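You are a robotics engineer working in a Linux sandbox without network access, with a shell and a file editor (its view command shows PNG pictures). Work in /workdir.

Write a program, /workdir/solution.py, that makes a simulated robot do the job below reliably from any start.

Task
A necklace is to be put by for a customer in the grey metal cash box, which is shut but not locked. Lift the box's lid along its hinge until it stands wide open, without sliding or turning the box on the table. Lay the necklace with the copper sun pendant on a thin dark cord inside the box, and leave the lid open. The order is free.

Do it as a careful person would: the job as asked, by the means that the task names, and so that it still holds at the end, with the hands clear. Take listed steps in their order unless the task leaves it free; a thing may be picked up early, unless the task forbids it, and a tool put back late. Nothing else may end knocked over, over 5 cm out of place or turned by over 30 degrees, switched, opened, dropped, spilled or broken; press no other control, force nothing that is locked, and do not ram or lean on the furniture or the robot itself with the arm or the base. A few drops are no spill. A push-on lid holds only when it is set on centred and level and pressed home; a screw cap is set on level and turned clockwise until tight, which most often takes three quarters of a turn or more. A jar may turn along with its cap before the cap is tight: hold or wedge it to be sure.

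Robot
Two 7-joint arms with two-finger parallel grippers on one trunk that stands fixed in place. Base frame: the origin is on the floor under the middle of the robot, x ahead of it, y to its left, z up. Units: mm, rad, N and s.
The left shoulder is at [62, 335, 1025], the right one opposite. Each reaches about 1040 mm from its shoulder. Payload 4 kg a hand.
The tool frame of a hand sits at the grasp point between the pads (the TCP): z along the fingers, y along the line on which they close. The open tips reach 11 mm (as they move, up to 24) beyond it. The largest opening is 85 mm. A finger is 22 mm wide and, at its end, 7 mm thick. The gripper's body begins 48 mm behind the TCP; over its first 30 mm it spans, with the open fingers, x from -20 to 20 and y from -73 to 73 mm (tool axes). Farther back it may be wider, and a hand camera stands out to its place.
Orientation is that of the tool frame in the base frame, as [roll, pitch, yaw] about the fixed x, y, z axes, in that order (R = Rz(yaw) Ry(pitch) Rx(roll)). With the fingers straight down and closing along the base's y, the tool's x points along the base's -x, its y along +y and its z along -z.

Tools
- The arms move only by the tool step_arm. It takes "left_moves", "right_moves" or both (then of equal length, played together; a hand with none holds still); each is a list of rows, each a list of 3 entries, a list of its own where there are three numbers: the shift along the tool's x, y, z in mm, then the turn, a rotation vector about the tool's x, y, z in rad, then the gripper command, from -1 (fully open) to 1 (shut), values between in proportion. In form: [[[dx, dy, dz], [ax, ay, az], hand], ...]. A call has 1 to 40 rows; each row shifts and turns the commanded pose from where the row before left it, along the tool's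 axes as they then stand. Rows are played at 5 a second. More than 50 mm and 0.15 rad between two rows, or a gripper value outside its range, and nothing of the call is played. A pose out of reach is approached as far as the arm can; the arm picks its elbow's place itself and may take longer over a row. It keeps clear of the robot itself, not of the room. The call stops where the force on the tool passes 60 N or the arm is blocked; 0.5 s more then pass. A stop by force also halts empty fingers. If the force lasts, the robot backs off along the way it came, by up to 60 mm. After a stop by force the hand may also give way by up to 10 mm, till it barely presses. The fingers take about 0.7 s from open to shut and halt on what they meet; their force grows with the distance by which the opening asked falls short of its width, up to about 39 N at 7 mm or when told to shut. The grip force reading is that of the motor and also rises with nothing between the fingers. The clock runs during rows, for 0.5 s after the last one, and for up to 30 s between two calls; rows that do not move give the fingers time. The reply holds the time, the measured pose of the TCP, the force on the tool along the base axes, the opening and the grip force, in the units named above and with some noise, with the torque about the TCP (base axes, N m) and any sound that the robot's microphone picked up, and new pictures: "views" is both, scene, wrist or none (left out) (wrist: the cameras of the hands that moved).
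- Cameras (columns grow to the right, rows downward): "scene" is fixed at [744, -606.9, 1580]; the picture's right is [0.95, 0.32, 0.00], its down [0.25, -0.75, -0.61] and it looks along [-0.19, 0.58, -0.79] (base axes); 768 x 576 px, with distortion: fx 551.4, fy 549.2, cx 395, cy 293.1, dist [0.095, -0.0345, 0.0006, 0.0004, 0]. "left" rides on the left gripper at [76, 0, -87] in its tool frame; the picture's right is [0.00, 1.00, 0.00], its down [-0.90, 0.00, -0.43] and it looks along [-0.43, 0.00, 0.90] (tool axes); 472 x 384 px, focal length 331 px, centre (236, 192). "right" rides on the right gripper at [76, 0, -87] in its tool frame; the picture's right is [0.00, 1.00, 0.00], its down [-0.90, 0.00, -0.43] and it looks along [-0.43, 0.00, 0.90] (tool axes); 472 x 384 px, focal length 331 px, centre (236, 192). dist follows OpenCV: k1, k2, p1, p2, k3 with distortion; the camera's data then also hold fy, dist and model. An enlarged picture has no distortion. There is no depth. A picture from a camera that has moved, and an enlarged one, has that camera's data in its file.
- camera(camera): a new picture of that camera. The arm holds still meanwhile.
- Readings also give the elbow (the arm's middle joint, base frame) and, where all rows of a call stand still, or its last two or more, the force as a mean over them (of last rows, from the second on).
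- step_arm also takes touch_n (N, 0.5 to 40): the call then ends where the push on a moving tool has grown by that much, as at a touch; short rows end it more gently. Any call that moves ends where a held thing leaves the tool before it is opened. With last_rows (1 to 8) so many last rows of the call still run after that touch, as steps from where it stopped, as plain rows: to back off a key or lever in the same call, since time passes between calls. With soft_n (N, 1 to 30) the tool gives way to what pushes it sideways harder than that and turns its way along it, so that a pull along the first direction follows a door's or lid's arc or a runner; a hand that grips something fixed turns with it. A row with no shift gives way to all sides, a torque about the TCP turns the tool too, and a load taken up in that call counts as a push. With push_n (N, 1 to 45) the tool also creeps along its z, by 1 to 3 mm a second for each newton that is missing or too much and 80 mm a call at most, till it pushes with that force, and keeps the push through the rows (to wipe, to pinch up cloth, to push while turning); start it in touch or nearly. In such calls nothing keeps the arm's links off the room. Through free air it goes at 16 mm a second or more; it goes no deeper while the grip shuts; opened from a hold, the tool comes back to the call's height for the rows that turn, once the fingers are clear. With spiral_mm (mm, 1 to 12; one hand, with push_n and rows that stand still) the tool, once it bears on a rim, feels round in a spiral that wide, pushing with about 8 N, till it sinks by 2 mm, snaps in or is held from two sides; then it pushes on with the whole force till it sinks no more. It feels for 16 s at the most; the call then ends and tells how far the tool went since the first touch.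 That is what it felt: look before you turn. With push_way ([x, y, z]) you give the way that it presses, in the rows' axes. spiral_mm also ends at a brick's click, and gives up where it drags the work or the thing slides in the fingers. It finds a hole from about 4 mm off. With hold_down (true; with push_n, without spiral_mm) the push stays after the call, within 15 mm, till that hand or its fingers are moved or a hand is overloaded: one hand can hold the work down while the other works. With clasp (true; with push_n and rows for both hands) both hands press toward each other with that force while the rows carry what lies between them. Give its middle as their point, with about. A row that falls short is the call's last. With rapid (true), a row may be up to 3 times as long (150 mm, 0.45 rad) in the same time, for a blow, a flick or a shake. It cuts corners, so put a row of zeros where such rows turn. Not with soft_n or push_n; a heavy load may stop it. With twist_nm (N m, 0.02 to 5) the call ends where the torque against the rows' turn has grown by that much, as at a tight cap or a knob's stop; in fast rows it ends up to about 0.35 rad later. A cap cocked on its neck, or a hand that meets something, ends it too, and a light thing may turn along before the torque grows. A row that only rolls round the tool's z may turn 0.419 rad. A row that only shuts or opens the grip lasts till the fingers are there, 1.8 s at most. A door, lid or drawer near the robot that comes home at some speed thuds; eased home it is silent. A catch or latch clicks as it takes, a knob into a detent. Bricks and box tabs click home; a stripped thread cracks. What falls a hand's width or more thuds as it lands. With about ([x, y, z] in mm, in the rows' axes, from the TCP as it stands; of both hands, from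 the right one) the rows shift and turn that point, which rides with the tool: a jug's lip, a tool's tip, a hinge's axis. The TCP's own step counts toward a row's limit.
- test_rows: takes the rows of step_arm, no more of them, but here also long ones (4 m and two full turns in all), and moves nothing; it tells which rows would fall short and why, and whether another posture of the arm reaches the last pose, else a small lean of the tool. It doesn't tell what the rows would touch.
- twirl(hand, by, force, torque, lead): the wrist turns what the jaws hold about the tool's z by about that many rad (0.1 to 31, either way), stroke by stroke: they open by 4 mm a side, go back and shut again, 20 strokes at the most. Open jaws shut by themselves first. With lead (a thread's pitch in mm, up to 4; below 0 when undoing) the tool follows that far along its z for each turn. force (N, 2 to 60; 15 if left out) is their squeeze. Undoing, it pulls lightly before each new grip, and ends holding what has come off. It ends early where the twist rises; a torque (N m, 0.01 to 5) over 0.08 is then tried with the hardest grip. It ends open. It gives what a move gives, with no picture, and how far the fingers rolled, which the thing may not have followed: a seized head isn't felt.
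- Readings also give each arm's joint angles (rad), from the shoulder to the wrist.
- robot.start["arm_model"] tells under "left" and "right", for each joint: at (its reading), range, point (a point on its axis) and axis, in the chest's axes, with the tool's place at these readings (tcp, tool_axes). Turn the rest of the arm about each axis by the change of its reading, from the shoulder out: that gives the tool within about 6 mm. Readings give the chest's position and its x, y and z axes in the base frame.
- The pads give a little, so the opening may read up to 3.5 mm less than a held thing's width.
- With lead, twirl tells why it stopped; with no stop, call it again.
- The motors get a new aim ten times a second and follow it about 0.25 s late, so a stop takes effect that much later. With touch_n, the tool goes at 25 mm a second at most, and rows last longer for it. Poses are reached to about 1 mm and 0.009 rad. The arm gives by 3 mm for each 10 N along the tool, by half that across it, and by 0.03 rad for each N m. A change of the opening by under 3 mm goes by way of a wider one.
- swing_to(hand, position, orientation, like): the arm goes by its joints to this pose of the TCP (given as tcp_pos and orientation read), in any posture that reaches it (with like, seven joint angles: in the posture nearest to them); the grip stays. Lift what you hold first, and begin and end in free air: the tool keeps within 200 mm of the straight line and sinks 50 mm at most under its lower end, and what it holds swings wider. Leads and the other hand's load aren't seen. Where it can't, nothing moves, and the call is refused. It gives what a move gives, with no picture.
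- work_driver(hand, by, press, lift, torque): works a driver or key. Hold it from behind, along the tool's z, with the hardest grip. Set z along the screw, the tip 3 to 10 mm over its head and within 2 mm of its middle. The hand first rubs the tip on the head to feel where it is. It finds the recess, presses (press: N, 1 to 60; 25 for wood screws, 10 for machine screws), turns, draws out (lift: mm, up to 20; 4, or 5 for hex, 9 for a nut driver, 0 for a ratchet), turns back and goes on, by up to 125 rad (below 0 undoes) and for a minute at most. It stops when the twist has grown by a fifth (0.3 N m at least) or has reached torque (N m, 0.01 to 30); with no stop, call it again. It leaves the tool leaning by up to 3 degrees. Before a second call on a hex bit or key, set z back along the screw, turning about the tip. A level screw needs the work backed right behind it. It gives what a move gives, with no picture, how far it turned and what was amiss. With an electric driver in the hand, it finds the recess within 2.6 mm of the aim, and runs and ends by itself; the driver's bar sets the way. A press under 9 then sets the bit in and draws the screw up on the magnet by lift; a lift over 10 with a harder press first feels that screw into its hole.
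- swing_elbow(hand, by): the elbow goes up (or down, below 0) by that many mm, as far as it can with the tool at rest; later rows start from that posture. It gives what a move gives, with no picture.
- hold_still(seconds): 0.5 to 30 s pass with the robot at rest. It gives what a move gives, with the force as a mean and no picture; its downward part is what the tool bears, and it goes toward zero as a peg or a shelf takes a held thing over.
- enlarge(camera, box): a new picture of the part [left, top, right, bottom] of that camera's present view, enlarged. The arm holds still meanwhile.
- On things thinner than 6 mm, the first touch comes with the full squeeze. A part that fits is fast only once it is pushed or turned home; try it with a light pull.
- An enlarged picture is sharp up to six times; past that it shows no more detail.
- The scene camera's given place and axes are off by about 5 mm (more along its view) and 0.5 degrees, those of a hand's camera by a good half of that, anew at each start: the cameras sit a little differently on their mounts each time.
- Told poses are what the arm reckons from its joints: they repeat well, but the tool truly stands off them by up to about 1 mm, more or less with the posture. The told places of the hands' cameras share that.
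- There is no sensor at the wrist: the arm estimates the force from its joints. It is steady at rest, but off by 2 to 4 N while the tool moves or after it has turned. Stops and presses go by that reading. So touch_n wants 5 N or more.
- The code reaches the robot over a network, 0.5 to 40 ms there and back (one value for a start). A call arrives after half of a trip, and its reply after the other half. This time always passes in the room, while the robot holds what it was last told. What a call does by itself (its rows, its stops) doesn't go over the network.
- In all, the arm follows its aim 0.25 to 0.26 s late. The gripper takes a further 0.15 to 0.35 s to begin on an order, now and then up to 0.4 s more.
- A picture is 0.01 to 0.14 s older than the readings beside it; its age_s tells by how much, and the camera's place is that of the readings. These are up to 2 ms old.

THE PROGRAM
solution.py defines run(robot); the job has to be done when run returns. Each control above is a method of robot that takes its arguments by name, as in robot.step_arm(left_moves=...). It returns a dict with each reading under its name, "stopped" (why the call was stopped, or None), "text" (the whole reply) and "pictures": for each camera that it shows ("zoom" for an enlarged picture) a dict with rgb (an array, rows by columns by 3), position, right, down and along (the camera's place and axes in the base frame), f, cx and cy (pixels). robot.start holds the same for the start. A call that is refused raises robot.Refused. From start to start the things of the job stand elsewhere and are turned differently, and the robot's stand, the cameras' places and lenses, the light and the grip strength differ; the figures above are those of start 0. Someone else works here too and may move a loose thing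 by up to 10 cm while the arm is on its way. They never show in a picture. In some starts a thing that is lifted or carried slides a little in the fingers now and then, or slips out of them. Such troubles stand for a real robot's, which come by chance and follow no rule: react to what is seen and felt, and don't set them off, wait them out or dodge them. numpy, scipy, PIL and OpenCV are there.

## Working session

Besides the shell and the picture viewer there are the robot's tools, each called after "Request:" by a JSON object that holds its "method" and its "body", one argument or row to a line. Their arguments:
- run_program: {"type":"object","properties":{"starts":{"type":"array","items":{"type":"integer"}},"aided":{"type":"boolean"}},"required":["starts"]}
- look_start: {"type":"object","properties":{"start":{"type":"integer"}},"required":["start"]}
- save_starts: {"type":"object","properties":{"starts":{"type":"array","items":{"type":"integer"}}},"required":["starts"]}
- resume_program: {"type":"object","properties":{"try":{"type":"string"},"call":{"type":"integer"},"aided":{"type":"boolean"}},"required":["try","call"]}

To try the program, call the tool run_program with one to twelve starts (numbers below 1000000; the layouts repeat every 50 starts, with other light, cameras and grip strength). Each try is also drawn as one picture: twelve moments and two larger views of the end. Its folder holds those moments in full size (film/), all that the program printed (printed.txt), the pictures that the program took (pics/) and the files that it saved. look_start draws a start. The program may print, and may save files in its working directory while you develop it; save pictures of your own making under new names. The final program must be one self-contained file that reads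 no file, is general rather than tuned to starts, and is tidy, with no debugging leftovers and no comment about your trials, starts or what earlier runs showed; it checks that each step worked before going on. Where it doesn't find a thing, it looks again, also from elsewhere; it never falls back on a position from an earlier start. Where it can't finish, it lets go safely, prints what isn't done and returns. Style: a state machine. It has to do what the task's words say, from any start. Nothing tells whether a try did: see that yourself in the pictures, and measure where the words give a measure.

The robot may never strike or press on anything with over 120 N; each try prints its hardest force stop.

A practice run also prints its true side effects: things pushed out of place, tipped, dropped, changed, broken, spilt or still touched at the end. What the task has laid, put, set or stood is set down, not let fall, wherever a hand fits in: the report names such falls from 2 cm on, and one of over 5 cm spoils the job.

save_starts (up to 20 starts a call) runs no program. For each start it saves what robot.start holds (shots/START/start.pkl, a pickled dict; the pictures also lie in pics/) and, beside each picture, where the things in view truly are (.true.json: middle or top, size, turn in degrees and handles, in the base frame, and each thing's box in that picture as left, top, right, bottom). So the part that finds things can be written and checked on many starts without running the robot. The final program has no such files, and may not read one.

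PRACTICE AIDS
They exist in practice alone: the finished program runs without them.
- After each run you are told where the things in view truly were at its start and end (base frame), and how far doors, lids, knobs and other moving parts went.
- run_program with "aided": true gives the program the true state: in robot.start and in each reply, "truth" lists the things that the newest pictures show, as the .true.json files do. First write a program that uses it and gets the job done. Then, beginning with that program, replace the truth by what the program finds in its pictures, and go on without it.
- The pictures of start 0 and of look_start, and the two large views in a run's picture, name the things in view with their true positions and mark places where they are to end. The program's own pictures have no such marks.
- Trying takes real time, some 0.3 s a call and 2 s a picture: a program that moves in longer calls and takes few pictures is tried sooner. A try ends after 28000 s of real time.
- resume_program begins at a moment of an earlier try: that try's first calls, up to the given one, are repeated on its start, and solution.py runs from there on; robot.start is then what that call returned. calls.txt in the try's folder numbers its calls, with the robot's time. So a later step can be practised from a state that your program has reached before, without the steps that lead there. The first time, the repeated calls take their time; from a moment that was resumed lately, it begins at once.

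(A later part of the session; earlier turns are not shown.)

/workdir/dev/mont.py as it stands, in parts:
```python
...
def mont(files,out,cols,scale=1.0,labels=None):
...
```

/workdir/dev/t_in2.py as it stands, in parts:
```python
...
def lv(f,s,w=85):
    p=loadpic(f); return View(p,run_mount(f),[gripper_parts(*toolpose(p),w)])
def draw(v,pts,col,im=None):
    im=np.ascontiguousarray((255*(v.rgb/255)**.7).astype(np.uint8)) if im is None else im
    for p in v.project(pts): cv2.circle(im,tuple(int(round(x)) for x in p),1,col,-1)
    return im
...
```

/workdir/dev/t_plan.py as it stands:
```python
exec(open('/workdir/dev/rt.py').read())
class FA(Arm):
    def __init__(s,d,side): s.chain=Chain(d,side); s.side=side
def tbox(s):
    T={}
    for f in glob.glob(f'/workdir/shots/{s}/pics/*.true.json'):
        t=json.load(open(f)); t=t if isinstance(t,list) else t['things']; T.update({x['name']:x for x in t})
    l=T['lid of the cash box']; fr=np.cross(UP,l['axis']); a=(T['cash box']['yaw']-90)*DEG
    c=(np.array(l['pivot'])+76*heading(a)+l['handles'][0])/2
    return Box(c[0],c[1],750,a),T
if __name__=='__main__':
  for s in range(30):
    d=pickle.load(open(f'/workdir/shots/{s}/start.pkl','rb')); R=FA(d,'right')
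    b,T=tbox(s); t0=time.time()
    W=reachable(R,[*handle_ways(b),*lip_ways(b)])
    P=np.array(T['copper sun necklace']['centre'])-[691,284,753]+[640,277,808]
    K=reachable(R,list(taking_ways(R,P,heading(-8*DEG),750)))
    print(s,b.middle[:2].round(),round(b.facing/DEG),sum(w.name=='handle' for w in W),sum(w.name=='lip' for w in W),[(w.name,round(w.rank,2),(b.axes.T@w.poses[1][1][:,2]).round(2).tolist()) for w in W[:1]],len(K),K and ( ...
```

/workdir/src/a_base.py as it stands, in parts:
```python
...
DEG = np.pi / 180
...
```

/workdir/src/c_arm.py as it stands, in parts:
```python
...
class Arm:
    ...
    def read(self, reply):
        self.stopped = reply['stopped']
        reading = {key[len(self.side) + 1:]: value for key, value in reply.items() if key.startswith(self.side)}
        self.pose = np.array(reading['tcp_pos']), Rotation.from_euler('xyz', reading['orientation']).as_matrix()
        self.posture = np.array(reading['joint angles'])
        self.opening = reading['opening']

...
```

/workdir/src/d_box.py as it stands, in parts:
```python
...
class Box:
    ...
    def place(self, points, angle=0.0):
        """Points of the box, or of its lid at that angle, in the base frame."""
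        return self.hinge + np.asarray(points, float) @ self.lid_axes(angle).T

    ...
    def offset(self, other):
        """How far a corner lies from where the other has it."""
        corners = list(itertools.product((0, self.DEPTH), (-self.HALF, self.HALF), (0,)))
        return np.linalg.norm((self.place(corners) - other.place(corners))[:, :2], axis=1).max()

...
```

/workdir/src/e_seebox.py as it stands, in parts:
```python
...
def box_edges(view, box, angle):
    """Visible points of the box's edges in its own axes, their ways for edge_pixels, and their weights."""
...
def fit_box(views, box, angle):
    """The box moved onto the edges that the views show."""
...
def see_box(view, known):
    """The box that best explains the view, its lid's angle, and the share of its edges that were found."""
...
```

Request:
{"method": "run_program", "body": {
  "starts": [30,31,32,33,34,35,36,37,38,39]
}}

```text
start 30: the program ran to its end; ended at 135 s after 82 calls; force stops 0; side effects: none; picture: runs/063_start30/film.png
truly, at the start (base frame, mm): lid of the cash box middle [661.0, -359.0, 828.0], turned to -0.0 degrees (shut 0.0, open 100.0); copper sun necklace middle [691.0, 284.0, 753.0], turned -90.0 degrees; cash box middle [664.0, -360.0, 777.0], turned 75.0 degrees; malachite sun pendant middle [585.0, 28.0, 758.0], turned -90.0 degrees; lapis sun pendant middle [585.0, -27.0, 758.0], turned -90.0 degrees; linen liner middle [602.0, -2.0, 754.0], turned -90.0 degrees; turquoise shell pendant middle [580.0, 82.0, 757.0], turned -90.0 degrees; garnet sun pendant middle [625.0, 0.0, 758.0], turned -90.0 degrees; fish bead middle [626.0, 62.0, 757.0], turned -90.0 degrees; dolphin charm middle [586.0, 103.0, 756.0], turned -90.0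 degrees; copper sun charm middle [616.0, 85.0, 758.0], turned -90.0 degrees; shell charm middle [602.0, 98.0, 756.0], turned -90.0 degrees; drop charm middle [577.0, 113.0, 756.0], turned -90.0 degrees; linen liner middle [602.0, 100.0, 753.0], turned -90.0 degrees; seahorse charm middle [609.0, 108.0, 758.0], turned -90.0 degrees; enamel charm middle [641.0, 78.0, 756.0], turned -90.0 degrees
truly, at the end (base frame, mm): lid of the cash box middle [552.0, -330.0, 878.0], turned to 100.0 degrees (shut 0.0, open 100.0); copper sun necklace middle [643.0, -368.0, 757.0], turned -36.0 degrees; open cash box top [659.0, -360.0, 753.0], turned 74.0 degrees; cash box middle [664.0, -361.0, 777.0], turned 74.0 degrees; cash box key middle [731.0, -372.0, 785.0], turned to 90.0 degrees (shut 0.0, open 90.0); oval hoop earring middle [688.0, 328.0, 752.0], turned -90.0 degrees; oval hoop earring middle [691.0, 309.0, 752.0], turned -90.0 degrees; large hoop earring middle [691.0, 363.0, 751.0], turned -90.0 degrees; oblong hoop earring middle [723.0, 329.0, 751.0], turned -90.0 degrees; thick hoop earring middle [726.0, 360.0, 752.0], turned -90.0 degrees; oblong hoop earring middle [726.0, 314.0, 751.0], turned -90.0 degrees; wire heart earring middle [634.0, 318.0, 753.0], turned -90.0 degrees; thick hoop earring middle [719.0, 380.0, 752.0], turned -90.0 degrees; large hoop earring middle [692.0, 387.0, 751.0], turned -90.0 degrees; turquoise wrapped pendant middle [822.0, -373.0, 754.0], turned -90.0 degrees; wire heart earring middle [633.0, 353.0, 752.0], turned -90.0 degrees
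truly, parts that move: lid of the cash box turns from 0 (shut) to 100 (open) degrees: -0 at the start, -0 to 100 on the way, 100 at the end; cash box key turns from 0 (shut) to 90 (open) degrees: 90 at the start, 90 to 90 on the way, 90 at the end

start 31: the program ran to its end; ended at 135 s after 84 calls; force stops 0; side effects: none; picture: runs/063_start31/film.png
truly, at the start (base frame, mm): lid of the cash box middle [713.0, -298.0, 828.0], turned to -0.0 degrees (shut 0.0, open 100.0); copper sun necklace middle [741.0, 334.0, 753.0], turned -90.0 degrees; cash box middle [709.0, -298.0, 777.0], turned -89.0 degrees; cash box key middle [642.0, -306.0, 785.0], turned to 90.0 degrees (shut 0.0, open 90.0); turquoise shell pendant middle [630.0, 132.0, 757.0], turned -90.0 degrees; malachite sun pendant middle [635.0, 78.0, 758.0], turned -90.0 degrees; lapis sun pendant middle [635.0, 23.0, 758.0], turned -90.0 degrees; dolphin charm middle [636.0, 153.0, 756.0], turned -90.0 degrees; green stone pendant middle [631.0, 185.0, 759.0], turned -90.0 degrees; linen liner middle [652.0, 48.0, 754.0], turned -90.0 degrees; shell charm middle [652.0, 148.0, 756.0], turned -90.0 degrees; linen liner middle [652.0, 150.0, 753.0], turned -90.0 degrees; seahorse charm middle [659.0, 158.0, 758.0], turned -90.0 degrees; copper sun charm middle [666.0, 135.0, 758.0], turned -90.0 degrees; fish bead middle [676.0, 112.0, 757.0], turned -90.0 degrees; garnet sun pendant middle [675.0, 50.0, 758.0], turned -90.0 degrees
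truly, at the end (base frame, mm): lid of the cash box middle [826.0, -296.0, 878.0], turned to 100.0 degrees (shut 0.0, open 100.0); copper sun necklace middle [694.0, -306.0, 757.0], turned -17.0 degrees; open cash box top [715.0, -298.0, 753.0], turned -89.0 degrees; cash box middle [710.0, -298.0, 777.0], turned -89.0 degrees; cash box key middle [643.0, -306.0, 785.0], turned to 90.0 degrees (shut 0.0, open 90.0); wire heart earring middle [684.0, 368.0, 753.0], turned -90.0 degrees; wide plain copper ring middle [727.0, 251.0, 765.0], turned -90.0 degrees; jasper copper ring middle [740.0, 275.0, 757.0], turned -90.0 degrees; oval hoop earring middle [741.0, 359.0, 752.0], turned -90.0 degrees; oval hoop earring middle [738.0, 378.0, 752.0], turned -90.0 degrees; wire heart earring middle [683.0, 403.0, 752.0], turned -90.0 degrees; beaded ring earring middle [634.0, 378.0, 752.0], turned -90.0 degrees; copper bangle middle [647.0, 250.0, 756.0], turned -90.0 degrees; carnelian copper ring middle [788.0, 263.0, 766.0], turned -91.0 degrees; linen liner middle [652.0, 252.0, 754.0], turned -90.0 degrees; amethyst copper ring middle [747.0, 248.0, 757.0], turned -90.0 degrees
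truly, parts that move: lid of the cash box turns from 0 (shut) to 100 (open) degrees: -0 at the start, -0 to 100 on the way, 100 at the end; cash box key turns from 0 (shut) to 90 (open) degrees: 90 at the start, 90 to 90 on the way, 90 at the end

start 32: the program ran to its end; ended at 133 s after 85 calls; force stops 0; side effects: none; picture: runs/063_start32/film.png
truly, at the start (base frame, mm): lid of the cash box middle [726.0, -382.0, 828.0], turned to -0.0 degrees (shut 0.0, open 100.0); copper sun necklace middle [741.0, 234.0, 753.0], turned -90.0 degrees; cash box middle [729.0, -381.0, 777.0], turned 107.0 degrees; turquoise shell pendant middle [630.0, 32.0, 757.0], turned -90.0 degrees; malachite sun pendant middle [635.0, -22.0, 758.0], turned -90.0 degrees; drop charm middle [627.0, 63.0, 756.0], turned -90.0 degrees; dolphin charm middle [636.0, 53.0, 756.0], turned -90.0 degrees; lapis sun pendant middle [635.0, -77.0, 758.0], turned -90.0 degrees; green stone pendant middle [631.0, 85.0, 759.0], turned -90.0 degrees; shell charm middle [652.0, 48.0, 756.0], turned -90.0 degrees; linen liner middle [652.0, -52.0, 754.0], turned -90.0 degrees; linen liner middle [652.0, 50.0, 753.0], turned -90.0 degrees; copper sun charm middle [666.0, 36.0, 758.0], turned -90.0 degrees; seahorse charm middle [659.0, 58.0, 758.0], turned -90.0 degrees; fish bead middle [676.0, 12.0, 757.0], turned -90.0 degrees; garnet sun pendant middle [675.0, -50.0, 758.0], turned -90.0 degrees
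truly, at the end (base frame, mm): lid of the cash box middle [617.0, -414.0, 878.0], turned to 100.0 degrees (shut 0.0, open 100.0); copper sun necklace middle [729.0, -369.0, 757.0], turned -135.0 degrees; open cash box top [724.0, -382.0, 753.0], turned 107.0 degrees; cash box middle [728.0, -381.0, 777.0], turned 107.0 degrees; cash box key middle [791.0, -355.0, 785.0], turned to 90.0 degrees (shut 0.0, open 90.0); jewellery brush middle [890.0, -340.0, 767.0], turned -90.0 degrees; rose quartz earring middle [693.0, 355.0, 754.0], turned -90.0 degrees; wire heart earring middle [683.0, 303.0, 752.0], turned -90.0 degrees; turquoise wrapped pendant middle [872.0, -422.0, 754.0], turned -90.0 degrees; large hoop earring middle [742.0, 337.0, 751.0], turned -90.0 degrees; large hoop earring middle [740.0, 313.0, 751.0], turned -90.0 degrees; wire heart earring middle [684.0, 268.0, 753.0], turned -90.0 degrees; rose quartz earring middle [686.0, 409.0, 754.0], turned -90.0 degrees; fluted hoop earring middle [636.0, 360.0, 751.0], turned -90.0 degrees; beaded ring earring middle [633.0, 305.0, 752.0], turned -90.0 degrees; oval hoop earring middle [738.0, 278.0, 752.0], turned -90.0 degrees
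truly, parts that move: lid of the cash box turns from 0 (shut) to 100 (open) degrees: -0 at the start, -0 to 100 on the way, 100 at the end; cash box key turns from 0 (shut) to 90 (open) degrees: 90 at the start, 90 to 90 on the way, 90 at the end

start 33: the program ran to its end; ended at 140 s after 83 calls; force stops 0; side effects: none; picture: runs/063_start33/film.png
truly, at the start (base frame, mm): lid of the cash box middle [722.0, -267.0, 828.0], turned to -0.0 degrees (shut 0.0, open 100.0); copper sun necklace middle [791.0, 334.0, 753.0], turned -90.0 degrees; cash box middle [725.0, -267.0, 777.0], turned 87.0 degrees; turquoise shell pendant middle [680.0, 132.0, 757.0], turned -90.0 degrees; malachite sun pendant middle [685.0, 78.0, 758.0], turned -90.0 degrees; drop charm middle [677.0, 163.0, 756.0], turned -90.0 degrees; dolphin charm middle [686.0, 153.0, 756.0], turned -90.0 degrees; green stone pendant middle [681.0, 185.0, 759.0], turned -90.0 degrees; lapis sun pendant middle [685.0, 23.0, 758.0], turned -90.0 degrees; shell charm middle [702.0, 148.0, 756.0], turned -90.0 degrees; linen liner middle [702.0, 48.0, 754.0], turned -90.0 degrees; linen liner middle [702.0, 150.0, 753.0], turned -90.0 degrees; seahorse charm middle [709.0, 158.0, 758.0], turned -90.0 degrees; copper sun charm middle [716.0, 135.0, 758.0], turned -90.0 degrees; fish bead middle [726.0, 112.0, 757.0], turned -90.0 degrees; garnet sun pendant middle [725.0, 50.0, 758.0], turned -90.0 degrees
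truly, at the end (base frame, mm): lid of the cash box middle [609.0, -262.0, 878.0], turned to 100.0 degrees (shut 0.0, open 100.0); copper sun necklace middle [694.0, -277.0, 757.0], turned -20.0 degrees; open cash box top [720.0, -268.0, 753.0], turned 87.0 degrees; cash box middle [724.0, -268.0, 777.0], turned 87.0 degrees; cash box key middle [792.0, -265.0, 785.0], turned to 90.0 degrees (shut 0.0, open 90.0); beaded ring earring middle [684.0, 378.0, 752.0], turned -90.0 degrees; wire heart earring middle [734.0, 368.0, 753.0], turned -90.0 degrees; copper bangle middle [697.0, 250.0, 756.0], turned -90.0 degrees; beaded ring earring middle [683.0, 405.0, 752.0], turned -90.0 degrees; linen liner middle [702.0, 252.0, 754.0], turned -90.0 degrees; wide plain copper ring middle [777.0, 251.0, 765.0], turned -90.0 degrees; wire heart earring middle [733.0, 403.0, 752.0], turned -90.0 degrees; jasper copper ring middle [790.0, 275.0, 757.0], turned -90.0 degrees; oval hoop earring middle [791.0, 359.0, 752.0], turned -90.0 degrees; oval hoop earring middle [788.0, 378.0, 752.0], turned -90.0 degrees; rose quartz earring middle [743.0, 455.0, 754.0], turned -90.0 degrees
truly, parts that move: lid of the cash box turns from 0 (shut) to 100 (open) degrees: -0 at the start, -0 to 100 on the way, 100 at the end; cash box key turns from 0 (shut) to 90 (open) degrees: 90 at the start, 90 to 90 on the way, 90 at the end

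start 34: the program ran to its end; ended at 131 s after 83 calls; force stops 0; side effects: none; picture: runs/063_start34/film.png
truly, at the start (base frame, mm): lid of the cash box middle [726.0, -281.0, 828.0], turned to -0.0 degrees (shut 0.0, open 100.0); copper sun necklace middle [741.0, 234.0, 753.0], turned -90.0 degrees; cash box middle [729.0, -281.0, 777.0], turned 90.0 degrees; green stone pendant middle [631.0, 85.0, 759.0], turned -90.0 degrees; drop charm middle [627.0, 63.0, 756.0], turned -90.0 degrees; turquoise shell pendant middle [630.0, 32.0, 757.0], turned -90.0 degrees; dolphin charm middle [636.0, 53.0, 756.0], turned -90.0 degrees; shell charm middle [652.0, 48.0, 756.0], turned -90.0 degrees; seahorse charm middle [659.0, 58.0, 758.0], turned -90.0 degrees; linen liner middle [652.0, 50.0, 753.0], turned -90.0 degrees; malachite sun pendant middle [635.0, -22.0, 758.0], turned -90.0 degrees; lapis pendant middle [672.0, 82.0, 758.0], turned -90.0 degrees; copper sun charm middle [666.0, 35.0, 758.0], turned -90.0 degrees; copper bangle middle [647.0, 150.0, 756.0], turned -90.0 degrees; fish bead middle [676.0, 12.0, 757.0], turned -90.0 degrees; linen liner middle [652.0, 152.0, 754.0], turned -90.0 degrees
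truly, at the end (base frame, mm): lid of the cash box middle [612.0, -282.0, 878.0], turned to 100.0 degrees (shut 0.0, open 100.0); copper sun necklace middle [695.0, -290.0, 757.0], turned -14.0 degrees; open cash box top [724.0, -282.0, 753.0], turned 90.0 degrees; cash box middle [728.0, -282.0, 777.0], turned 90.0 degrees; cash box key middle [795.0, -274.0, 785.0], turned to 90.0 degrees (shut 0.0, open 90.0); jewellery brush middle [890.0, -340.0, 767.0], turned -90.0 degrees; rose quartz earring middle [693.0, 355.0, 754.0], turned -90.0 degrees; wire heart earring middle [683.0, 303.0, 752.0], turned -90.0 degrees; large hoop earring middle [742.0, 337.0, 751.0], turned -90.0 degrees; large hoop earring middle [740.0, 313.0, 751.0], turned -90.0 degrees; wire heart earring middle [684.0, 268.0, 753.0], turned -90.0 degrees; rose quartz earring middle [686.0, 408.0, 754.0], turned -90.0 degrees; fluted hoop earring middle [636.0, 360.0, 751.0], turned -90.0 degrees; beaded ring earring middle [633.0, 305.0, 752.0], turned -90.0 degrees; oval hoop earring middle [738.0, 278.0, 752.0], turned -90.0 degrees; thick hoop earring middle [769.0, 330.0, 752.0], turned -90.0 degrees
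truly, parts that move: lid of the cash box turns from 0 (shut) to 100 (open) degrees: -0 at the start, -0 to 100 on the way, 100 at the end; cash box key turns from 0 (shut) to 90 (open) degrees: 90 at the start, 90 to 90 on the way, 90 at the end

start 35: the program ran to its end; ended at 153 s after 92 calls; force stops 0; side effects: none; picture: runs/063_start35/film.png
truly, at the start (base frame, mm): lid of the cash box middle [742.0, -417.0, 828.0], turned to -0.0 degrees (shut 0.0, open 100.0); copper sun necklace middle [791.0, 284.0, 753.0], turned -90.0 degrees; cash box middle [740.0, -419.0, 777.0], turned -47.0 degrees; cash box key middle [695.0, -470.0, 785.0], turned to 90.0 degrees (shut 0.0, open 90.0); turquoise shell pendant middle [680.0, 82.0, 757.0], turned -90.0 degrees; drop charm middle [677.0, 113.0, 756.0], turned -90.0 degrees; green stone pendant middle [681.0, 135.0, 759.0], turned -90.0 degrees; malachite sun pendant middle [685.0, 28.0, 758.0], turned -90.0 degrees; dolphin charm middle [686.0, 103.0, 756.0], turned -90.0 degrees; shell charm middle [702.0, 98.0, 756.0], turned -90.0 degrees; lapis sun pendant middle [685.0, -27.0, 758.0], turned -90.0 degrees; linen liner middle [702.0, 100.0, 753.0], turned -90.0 degrees; seahorse charm middle [709.0, 108.0, 758.0], turned -90.0 degrees; linen liner middle [702.0, -2.0, 754.0], turned -90.0 degrees; copper sun charm middle [716.0, 85.0, 758.0], turned -90.0 degrees; fish bead middle [726.0, 62.0, 757.0], turned -90.0 degrees
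truly, at the end (base frame, mm): lid of the cash box middle [826.0, -340.0, 878.0], turned to 100.0 degrees (shut 0.0, open 100.0); copper sun necklace middle [727.0, -412.0, 757.0], turned -105.0 degrees; open cash box top [743.0, -416.0, 753.0], turned -48.0 degrees; cash box middle [740.0, -419.0, 777.0], turned -48.0 degrees; cash box key middle [695.0, -469.0, 785.0], turned to 90.0 degrees (shut 0.0, open 90.0); beaded ring earring middle [684.0, 328.0, 752.0], turned -90.0 degrees; beaded ring earring middle [683.0, 355.0, 752.0], turned -90.0 degrees; wire heart earring middle [734.0, 318.0, 753.0], turned -90.0 degrees; wire heart earring middle [733.0, 353.0, 752.0], turned -90.0 degrees; fluted hoop earring middle [686.0, 410.0, 751.0], turned -90.0 degrees; rose quartz earring middle [743.0, 405.0, 754.0], turned -90.0 degrees; oval hoop earring middle [788.0, 328.0, 752.0], turned -90.0 degrees; oval hoop earring middle [791.0, 309.0, 752.0], turned -90.0 degrees; large hoop earring middle [791.0, 363.0, 751.0], turned -90.0 degrees; fluted hoop earring middle [688.0, 441.0, 751.0], turned -90.0 degrees; large hoop earring middle [792.0, 387.0, 751.0], turned -90.0 degrees
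truly, parts that move: lid of the cash box turns from 0 (shut) to 100 (open) degrees: -0 at the start, -0 to 100 on the way, 100 at the end; cash box key turns from 0 (shut) to 90 (open) degrees: 90 at the start, 90 to 90 on the way, 90 at the end

start 36: the program ran to its end; ended at 134 s after 78 calls; force stops 0; side effects: none; picture: runs/063_start36/film.png
truly, at the start (base frame, mm): lid of the cash box middle [675.0, -185.0, 828.0], turned to -0.0 degrees (shut 0.0, open 100.0); copper sun necklace middle [741.0, 334.0, 753.0], turned -90.0 degrees; cash box middle [672.0, -184.0, 777.0], turned -104.0 degrees; cash box key middle [605.0, -174.0, 785.0], turned to 90.0 degrees (shut 0.0, open 90.0); green stone pendant middle [631.0, 185.0, 759.0], turned -90.0 degrees; drop charm middle [627.0, 163.0, 756.0], turned -90.0 degrees; turquoise shell pendant middle [630.0, 132.0, 757.0], turned -90.0 degrees; dolphin charm middle [636.0, 153.0, 756.0], turned -90.0 degrees; malachite sun pendant middle [635.0, 78.0, 758.0], turned -90.0 degrees; shell charm middle [652.0, 148.0, 756.0], turned -90.0 degrees; linen liner middle [652.0, 150.0, 753.0], turned -90.0 degrees; seahorse charm middle [659.0, 158.0, 758.0], turned -90.0 degrees; copper bangle middle [647.0, 250.0, 756.0], turned -90.0 degrees; copper sun charm middle [666.0, 135.0, 758.0], turned -90.0 degrees; lapis pendant middle [672.0, 182.0, 758.0], turned -90.0 degrees; linen liner middle [652.0, 252.0, 754.0], turned -90.0 degrees
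truly, at the end (base frame, mm): lid of the cash box middle [784.0, -213.0, 878.0], turned to 100.0 degrees (shut 0.0, open 100.0); copper sun necklace middle [656.0, -191.0, 757.0], turned -32.0 degrees; open cash box top [676.0, -185.0, 753.0], turned -104.0 degrees; cash box middle [672.0, -184.0, 777.0], turned -104.0 degrees; cash box key middle [605.0, -175.0, 785.0], turned to 90.0 degrees (shut 0.0, open 90.0); wire heart earring middle [684.0, 368.0, 753.0], turned -90.0 degrees; wide plain copper ring middle [727.0, 251.0, 765.0], turned -90.0 degrees; jasper copper ring middle [740.0, 275.0, 757.0], turned -90.0 degrees; oval hoop earring middle [741.0, 359.0, 752.0], turned -90.0 degrees; oval hoop earring middle [738.0, 378.0, 752.0], turned -90.0 degrees; beaded ring earring middle [634.0, 378.0, 752.0], turned -90.0 degrees; wire heart earring middle [683.0, 403.0, 752.0], turned -90.0 degrees; copper bangle middle [647.0, 250.0, 756.0], turned -90.0 degrees; carnelian copper ring middle [788.0, 263.0, 766.0], turned -91.0 degrees; linen liner middle [652.0, 252.0, 754.0], turned -90.0 degrees; amethyst copper ring middle [747.0, 248.0, 757.0], turned -90.0 degrees
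truly, parts that move: lid of the cash box turns from 0 (shut) to 100 (open) degrees: -0 at the start, -0 to 100 on the way, 100 at the end; cash box key turns from 0 (shut) to 90 (open) degrees: 90 at the start, 90 to 90 on the way, 90 at the end

start 37: the program ran to its end; ended at 148 s after 89 calls; force stops 0; side effects: none; picture: runs/063_start37/film.png
truly, at the start (base frame, mm): lid of the cash box middle [689.0, -390.0, 828.0], turned to -0.0 degrees (shut 0.0, open 100.0); copper sun necklace middle [741.0, 234.0, 753.0], turned -90.0 degrees; cash box middle [692.0, -392.0, 777.0], turned 65.0 degrees; malachite sun pendant middle [635.0, -22.0, 758.0], turned -90.0 degrees; turquoise shell pendant middle [630.0, 32.0, 757.0], turned -90.0 degrees; lapis sun pendant middle [635.0, -77.0, 758.0], turned -90.0 degrees; drop charm middle [627.0, 63.0, 756.0], turned -90.0 degrees; dolphin charm middle [636.0, 53.0, 756.0], turned -90.0 degrees; linen liner middle [652.0, -52.0, 754.0], turned -90.0 degrees; shell charm middle [652.0, 48.0, 756.0], turned -90.0 degrees; green stone pendant middle [631.0, 85.0, 759.0], turned -90.0 degrees; fish bead middle [676.0, 12.0, 757.0], turned -90.0 degrees; copper sun charm middle [666.0, 36.0, 758.0], turned -90.0 degrees; linen liner middle [652.0, 50.0, 753.0], turned -90.0 degrees; seahorse charm middle [659.0, 58.0, 758.0], turned -90.0 degrees; garnet sun pendant middle [675.0, -50.0, 758.0], turned -90.0 degrees
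truly, at the end (base frame, mm): lid of the cash box middle [587.0, -344.0, 878.0], turned to 100.0 degrees (shut 0.0, open 100.0); copper sun necklace middle [672.0, -396.0, 757.0], turned -45.0 degrees; open cash box top [688.0, -390.0, 753.0], turned 65.0 degrees; cash box middle [692.0, -392.0, 777.0], turned 65.0 degrees; cash box key middle [756.0, -414.0, 785.0], turned to 90.0 degrees (shut 0.0, open 90.0); rose quartz earring middle [693.0, 355.0, 754.0], turned -90.0 degrees; wire heart earring middle [683.0, 303.0, 752.0], turned -90.0 degrees; large hoop earring middle [742.0, 337.0, 751.0], turned -90.0 degrees; large hoop earring middle [740.0, 313.0, 751.0], turned -90.0 degrees; wire heart earring middle [684.0, 268.0, 753.0], turned -90.0 degrees; rose quartz earring middle [686.0, 409.0, 754.0], turned -90.0 degrees; fluted hoop earring middle [636.0, 360.0, 751.0], turned -90.0 degrees; beaded ring earring middle [633.0, 305.0, 752.0], turned -90.0 degrees; oval hoop earring middle [738.0, 278.0, 752.0], turned -90.0 degrees; thick hoop earring middle [769.0, 330.0, 752.0], turned -90.0 degrees; fluted hoop earring middle [638.0, 392.0, 751.0], turned -90.0 degrees
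truly, parts that move: lid of the cash box turns from 0 (shut) to 100 (open) degrees: -0 at the start, -0 to 100 on the way, 100 at the end; cash box key turns from 0 (shut) to 90 (open) degrees: 90 at the start, 90 to 90 on the way, 90 at the end

start 38: the program ran to its end; ended at 132 s after 84 calls; force stops 0; side effects: none; picture: runs/063_start38/film.png
truly, at the start (base frame, mm): lid of the cash box middle [716.0, -292.0, 828.0], turned to -0.0 degrees (shut 0.0, open 100.0); copper sun necklace middle [791.0, 284.0, 753.0], turned -90.0 degrees; cash box middle [719.0, -293.0, 777.0], turned 75.0 degrees
truly, at the end (base frame, mm): lid of the cash box middle [605.0, -262.0, 878.0], turned to 100.0 degrees (shut 0.0, open 100.0); copper sun necklace middle [687.0, -295.0, 757.0], turned -31.0 degrees; open cash box top [713.0, -291.0, 753.0], turned 75.0 degrees; cash box middle [717.0, -293.0, 777.0], turned 75.0 degrees; cash box key middle [784.0, -304.0, 785.0], turned to 90.0 degrees (shut 0.0, open 90.0); beaded ring earring middle [684.0, 328.0, 752.0], turned -90.0 degrees; beaded ring earring middle [683.0, 355.0, 752.0], turned -90.0 degrees; wire heart earring middle [734.0, 318.0, 753.0], turned -90.0 degrees; wire heart earring middle [733.0, 353.0, 752.0], turned -90.0 degrees; rose quartz earring middle [743.0, 405.0, 754.0], turned -90.0 degrees; fluted hoop earring middle [686.0, 410.0, 751.0], turned -90.0 degrees; oval hoop earring middle [788.0, 328.0, 752.0], turned -90.0 degrees; oval hoop earring middle [791.0, 309.0, 752.0], turned -90.0 degrees; large hoop earring middle [791.0, 363.0, 751.0], turned -90.0 degrees; fluted hoop earring middle [688.0, 441.0, 751.0], turned -90.0 degrees; large hoop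 earring middle [792.0, 387.0, 751.0], turned -90.0 degrees
truly, parts that move: lid of the cash box turns from 0 (shut) to 100 (open) degrees: -0 at the start, -0 to 100 on the way, 100 at the end; cash box key turns from 0 (shut) to 90 (open) degrees: 90 at the start, 90 to 90 on the way, 90 at the end
find_box: the box stands 7 mm from where it was

start 39: the program ran to its end; ended at 140 s after 85 calls; force stops 0; side effects: none; picture: runs/063_start39/film.png
truly, at the start (base frame, mm): lid of the cash box middle [789.0, -345.0, 828.0], turned to -0.0 degrees (shut 0.0, open 100.0); copper sun necklace middle [791.0, 234.0, 753.0], turned -90.0 degrees; cash box middle [785.0, -346.0, 777.0], turned -80.0 degrees; drop charm middle [677.0, 63.0, 756.0], turned -90.0 degrees; green stone pendant middle [681.0, 85.0, 759.0], turned -90.0 degrees; turquoise shell pendant middle [680.0, 32.0, 757.0], turned -90.0 degrees; dolphin charm middle [686.0, 53.0, 756.0], turned -90.0 degrees; malachite sun pendant middle [685.0, -22.0, 758.0], turned -90.0 degrees; shell charm middle [702.0, 48.0, 756.0], turned -90.0 degrees; linen liner middle [702.0, 50.0, 753.0], turned -90.0 degrees; seahorse charm middle [709.0, 58.0, 758.0], turned -90.0 degrees; copper bangle middle [697.0, 150.0, 756.0], turned -90.0 degrees; copper sun charm middle [716.0, 35.0, 758.0], turned -90.0 degrees; linen liner middle [702.0, 152.0, 754.0], turned -90.0 degrees; lapis pendant middle [722.0, 82.0, 758.0], turned -90.0 degrees; lapis sun pendant middle [685.0, -77.0, 758.0], turned -90.0 degrees
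truly, at the end (base frame, mm): lid of the cash box middle [900.0, -326.0, 878.0], turned to 100.0 degrees (shut 0.0, open 100.0); copper sun necklace middle [786.0, -332.0, 757.0], turned -135.0 degrees; open cash box top [791.0, -345.0, 753.0], turned -80.0 degrees; cash box middle [786.0, -346.0, 777.0], turned -80.0 degrees; cash box key middle [721.0, -364.0, 785.0], turned to 90.0 degrees (shut 0.0, open 90.0); fluted hoop earring middle [686.0, 360.0, 751.0], turned -90.0 degrees; beaded ring earring middle [683.0, 305.0, 752.0], turned -90.0 degrees; rose quartz earring middle [743.0, 355.0, 754.0], turned -90.0 degrees; wire heart earring middle [733.0, 303.0, 752.0], turned -90.0 degrees; beaded ring earring middle [684.0, 278.0, 752.0], turned -90.0 degrees; fluted hoop earring middle [688.0, 391.0, 751.0], turned -90.0 degrees; wire heart earring middle [734.0, 268.0, 753.0], turned -90.0 degrees; rose quartz earring middle [736.0, 408.0, 754.0], turned -90.0 degrees; large hoop earring middle [792.0, 337.0, 751.0], turned -90.0 degrees; large hoop earring middle [790.0, 313.0, 751.0], turned -90.0 degrees; jewellery brush middle [940.0, -340.0, 767.0], turned -90.0 degrees
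truly, parts that move: lid of the cash box turns from 0 (shut) to 100 (open) degrees: -0 at the start, -0 to 100 on the way, 100 at the end; cash box key turns from 0 (shut) to 90 (open) degrees: 90 at the start, 90 to 90 on the way, 90 at the end
```

```bash
cd /workdir && grep -H . runs/06[23]_*/printed.txt
```

```text
runs/063_start38/printed.txt:find_box: the box stands 7 mm from where it was
```

```bash
cd /workdir && ls runs/063_start38/pics | grep png | tr '\n' ' '; python3 - <<'E'
import cv2,glob,numpy as np
ims=[]
for s in range(30,40):
    f=sorted(glob.glob(f'runs/063_start{s}/pics/*_right.png'))[-1]
    im=cv2.imread(f)[40:320,60:412]; im=(255*(im/255.)**0.6).astype(np.uint8); cv2.putText(im,str(s),(5,20),0,.7,(0,0,255),2); ims.append(cv2.resize(im,None,fx=1.1,fy=1.1))
cv2.imwrite('/tmp/m.png',np.vstack([np.hstack(ims[:5]),np.hstack(ims[5:])]))
E
sed -n 1,30p dev/t_in2.py
```

```text
000_left.png 000_right.png 000_scene.png 001_left.png 002_right.png 003_right.png 004_scene.png 013_right.png 018_right.png 033_right.png 035_left.png 036_zoom.png 045_left.png 058_right.png 065_right.png 071_left.png 072_zoom.png 074_left.png 075_zoom.png 077_left.png 079_zoom.png 096_right.png 098_right.png 104_right.png exec(open('/workdir/dev/t_plan.py').read().split("if __name__")[0])
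sys.path.insert(0,'/workdir/dev'); from mont import mont
def lv(f,s,w=85):
    p=loadpic(f); return View(p,run_mount(f),[gripper_parts(*toolpose(p),w)])
def draw(v,pts,col,im=None):
    im=np.ascontiguousarray((255*(v.rgb/255)**.7).astype(np.uint8)) if im is None else im
    for p in v.project(pts): cv2.circle(im,tuple(int(round(x)) for x in p),1,col,-1)
    return im
def note(*a): print(*[np.round(x,2) if not isinstance(x,str) else x for x in a])
if __name__=='__main__':
  ims=[];lab=[]
  for arg in sys.argv[1:]:
    d,_,ns=arg.partition(':'); s=int(d.split('start')[1]); fs=[f'/workdir/runs/{d}/pics/{n}_right.png' for n in ns.split(',')] if ns else sorted(glob.glob(f'/workdir/runs/{d}/pics/*right.png'))[-2:]
    b,_=tbox(s%50); vs=[lv(f,s) for f in fs]; b=fit_box(vs,b,Box.WIDE_OPEN); t0=time.time()
    n,ok=necklace_in_box(vs,b); print(arg,round(time.time()-t0,1),n is not None,ok)
    for v in vs: ims.append(draw(v,n.cord[n.clarity>.4] if n else np.zeros((1,3)),(255,0,0))); lab.append(arg)
  mont(ims,'/tmp/m.png',4,.8,lab)
```

View /tmp/m.png

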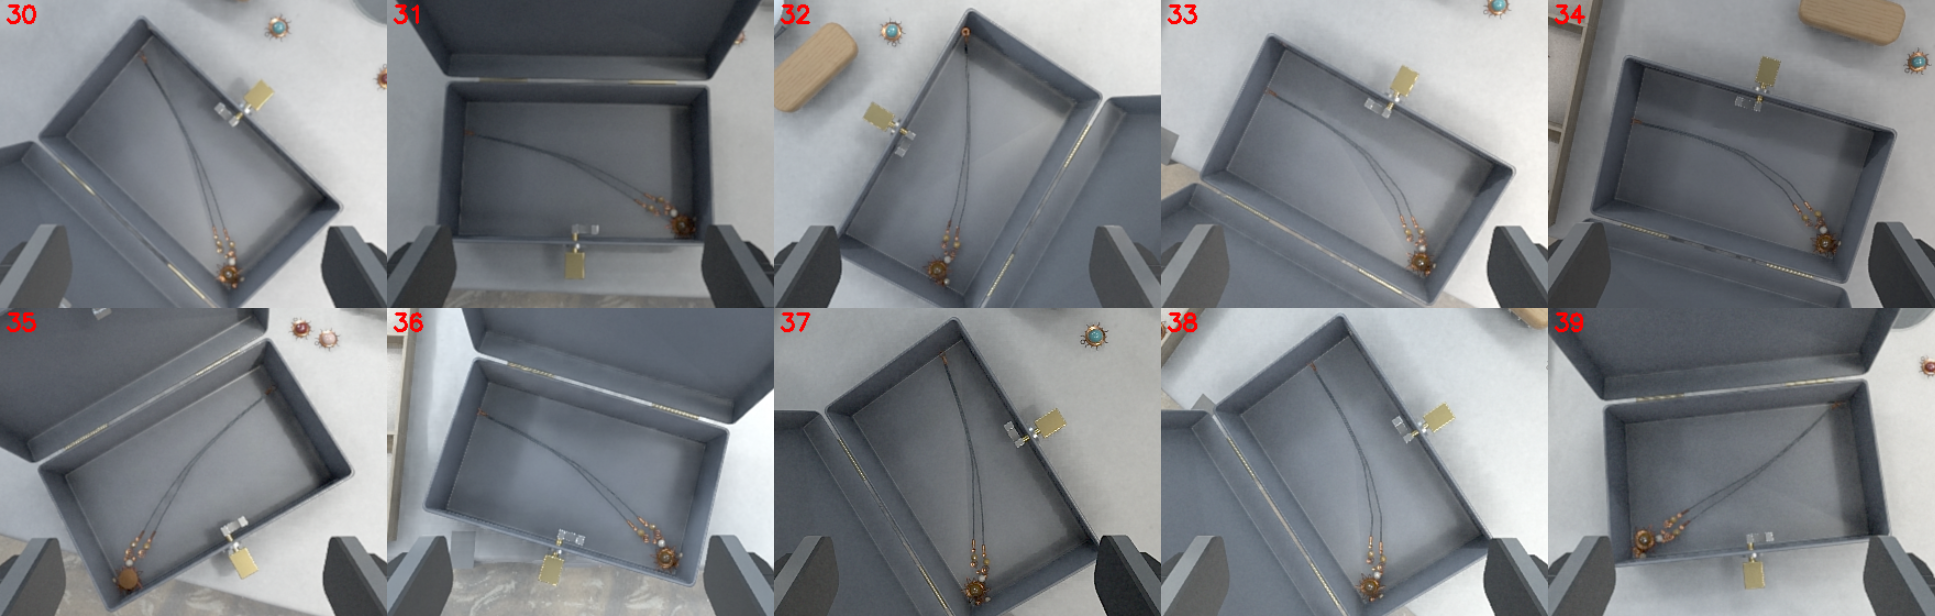

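```bash
cd /workdir && sed -n 1,25p dev/t_plan.py | cut -c1-200; cat > /tmp/t38.py <<'E'
exec(open('/workdir/dev/t_in2.py').read().split("\nif __name__")[0])
d='/workdir/runs/063_start38/pics/'
V={n:lv(d+n+'_right.png',38,w) for n,w in (('013',85),('018',26),('033',85),('065',0),('096',85),('098',85),('104',85))}
def p(t,b,*a): print(t,np.round(b.middle,1),round(b.facing/DEG,2),np.round(a,2))
b,l,s=see_box(V['013'],None); p('013',b,l,s)
b2=fit_box([V['018'],V['013']],b,0.); p('near',b2,b2.offset(b))
ims=[draw(V['013'],b.place(box_edges(V['013'],b,0)[0]),(255,0,0))]; b=b2
for n in ('033','065','096'):
    c,l,s=see_box(V[n],b); p(n,c,l/DEG,s,c.offset(b)); ims.append(draw(V[n],c.place(box_edges(V[n],c,l)[0]),(255,0,0)))
    if n!='065': b=c
mont(ims,'/tmp/m.png',4,1,['a','b','c','d'])
E
python3 /tmp/t38.py
```

```text
exec(open('/workdir/dev/rt.py').read())
class FA(Arm):
    def __init__(s,d,side): s.chain=Chain(d,side); s.side=side
def tbox(s):
    T={}
    for f in glob.glob(f'/workdir/shots/{s}/pics/*.true.json'):
        t=json.load(open(f)); t=t if isinstance(t,list) else t['things']; T.update({x['name']:x for x in t})
    l=T['lid of the cash box']; fr=np.cross(UP,l['axis']); a=(T['cash box']['yaw']-90)*DEG
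    c=(np.array(l['pivot'])+76*heading(a)+l['handles'][0])/2
    return Box(c[0],c[1],750,a),T
if __name__=='__main__':
  for s in range(30):
    d=pickle.load(open(f'/workdir/shots/{s}/start.pkl','rb')); R=FA(d,'right')
    b,T=tbox(s); t0=time.time()
    W=reachable(R,[*handle_ways(b),*lip_ways(b)])
    P=np.array(T['copper sun necklace']['centre'])-[691,284,753]+[640,277,808]
    K=reachable(R,list(taking_ways(R,P,heading(-8*DEG),750)))
    print(s,b.middle[:2].round(),round(b.facing/DEG),sum(w.name=='handle' for w in W),sum(w.name=='lip' for w in W),[(w.name,round(w.rank,2),(b.axes.T@w.poses[1][1][:,2]).round(2).tolist()) for w in W
013 [ 713.6 -292.   750. ] 344.93 [0.   0.93]
near [ 714.1 -292.2  750. ] 344.99 [0.68]
033 [ 710.  -291.9  748.4] 344.44 [100.     0.82   5.41]
065 [ 709.5 -292.5  748.6] 344.45 [98.5   0.9   0.84]
096 [ 709.5 -292.   748.1] 344.44 [100.     0.82   0.55]
```

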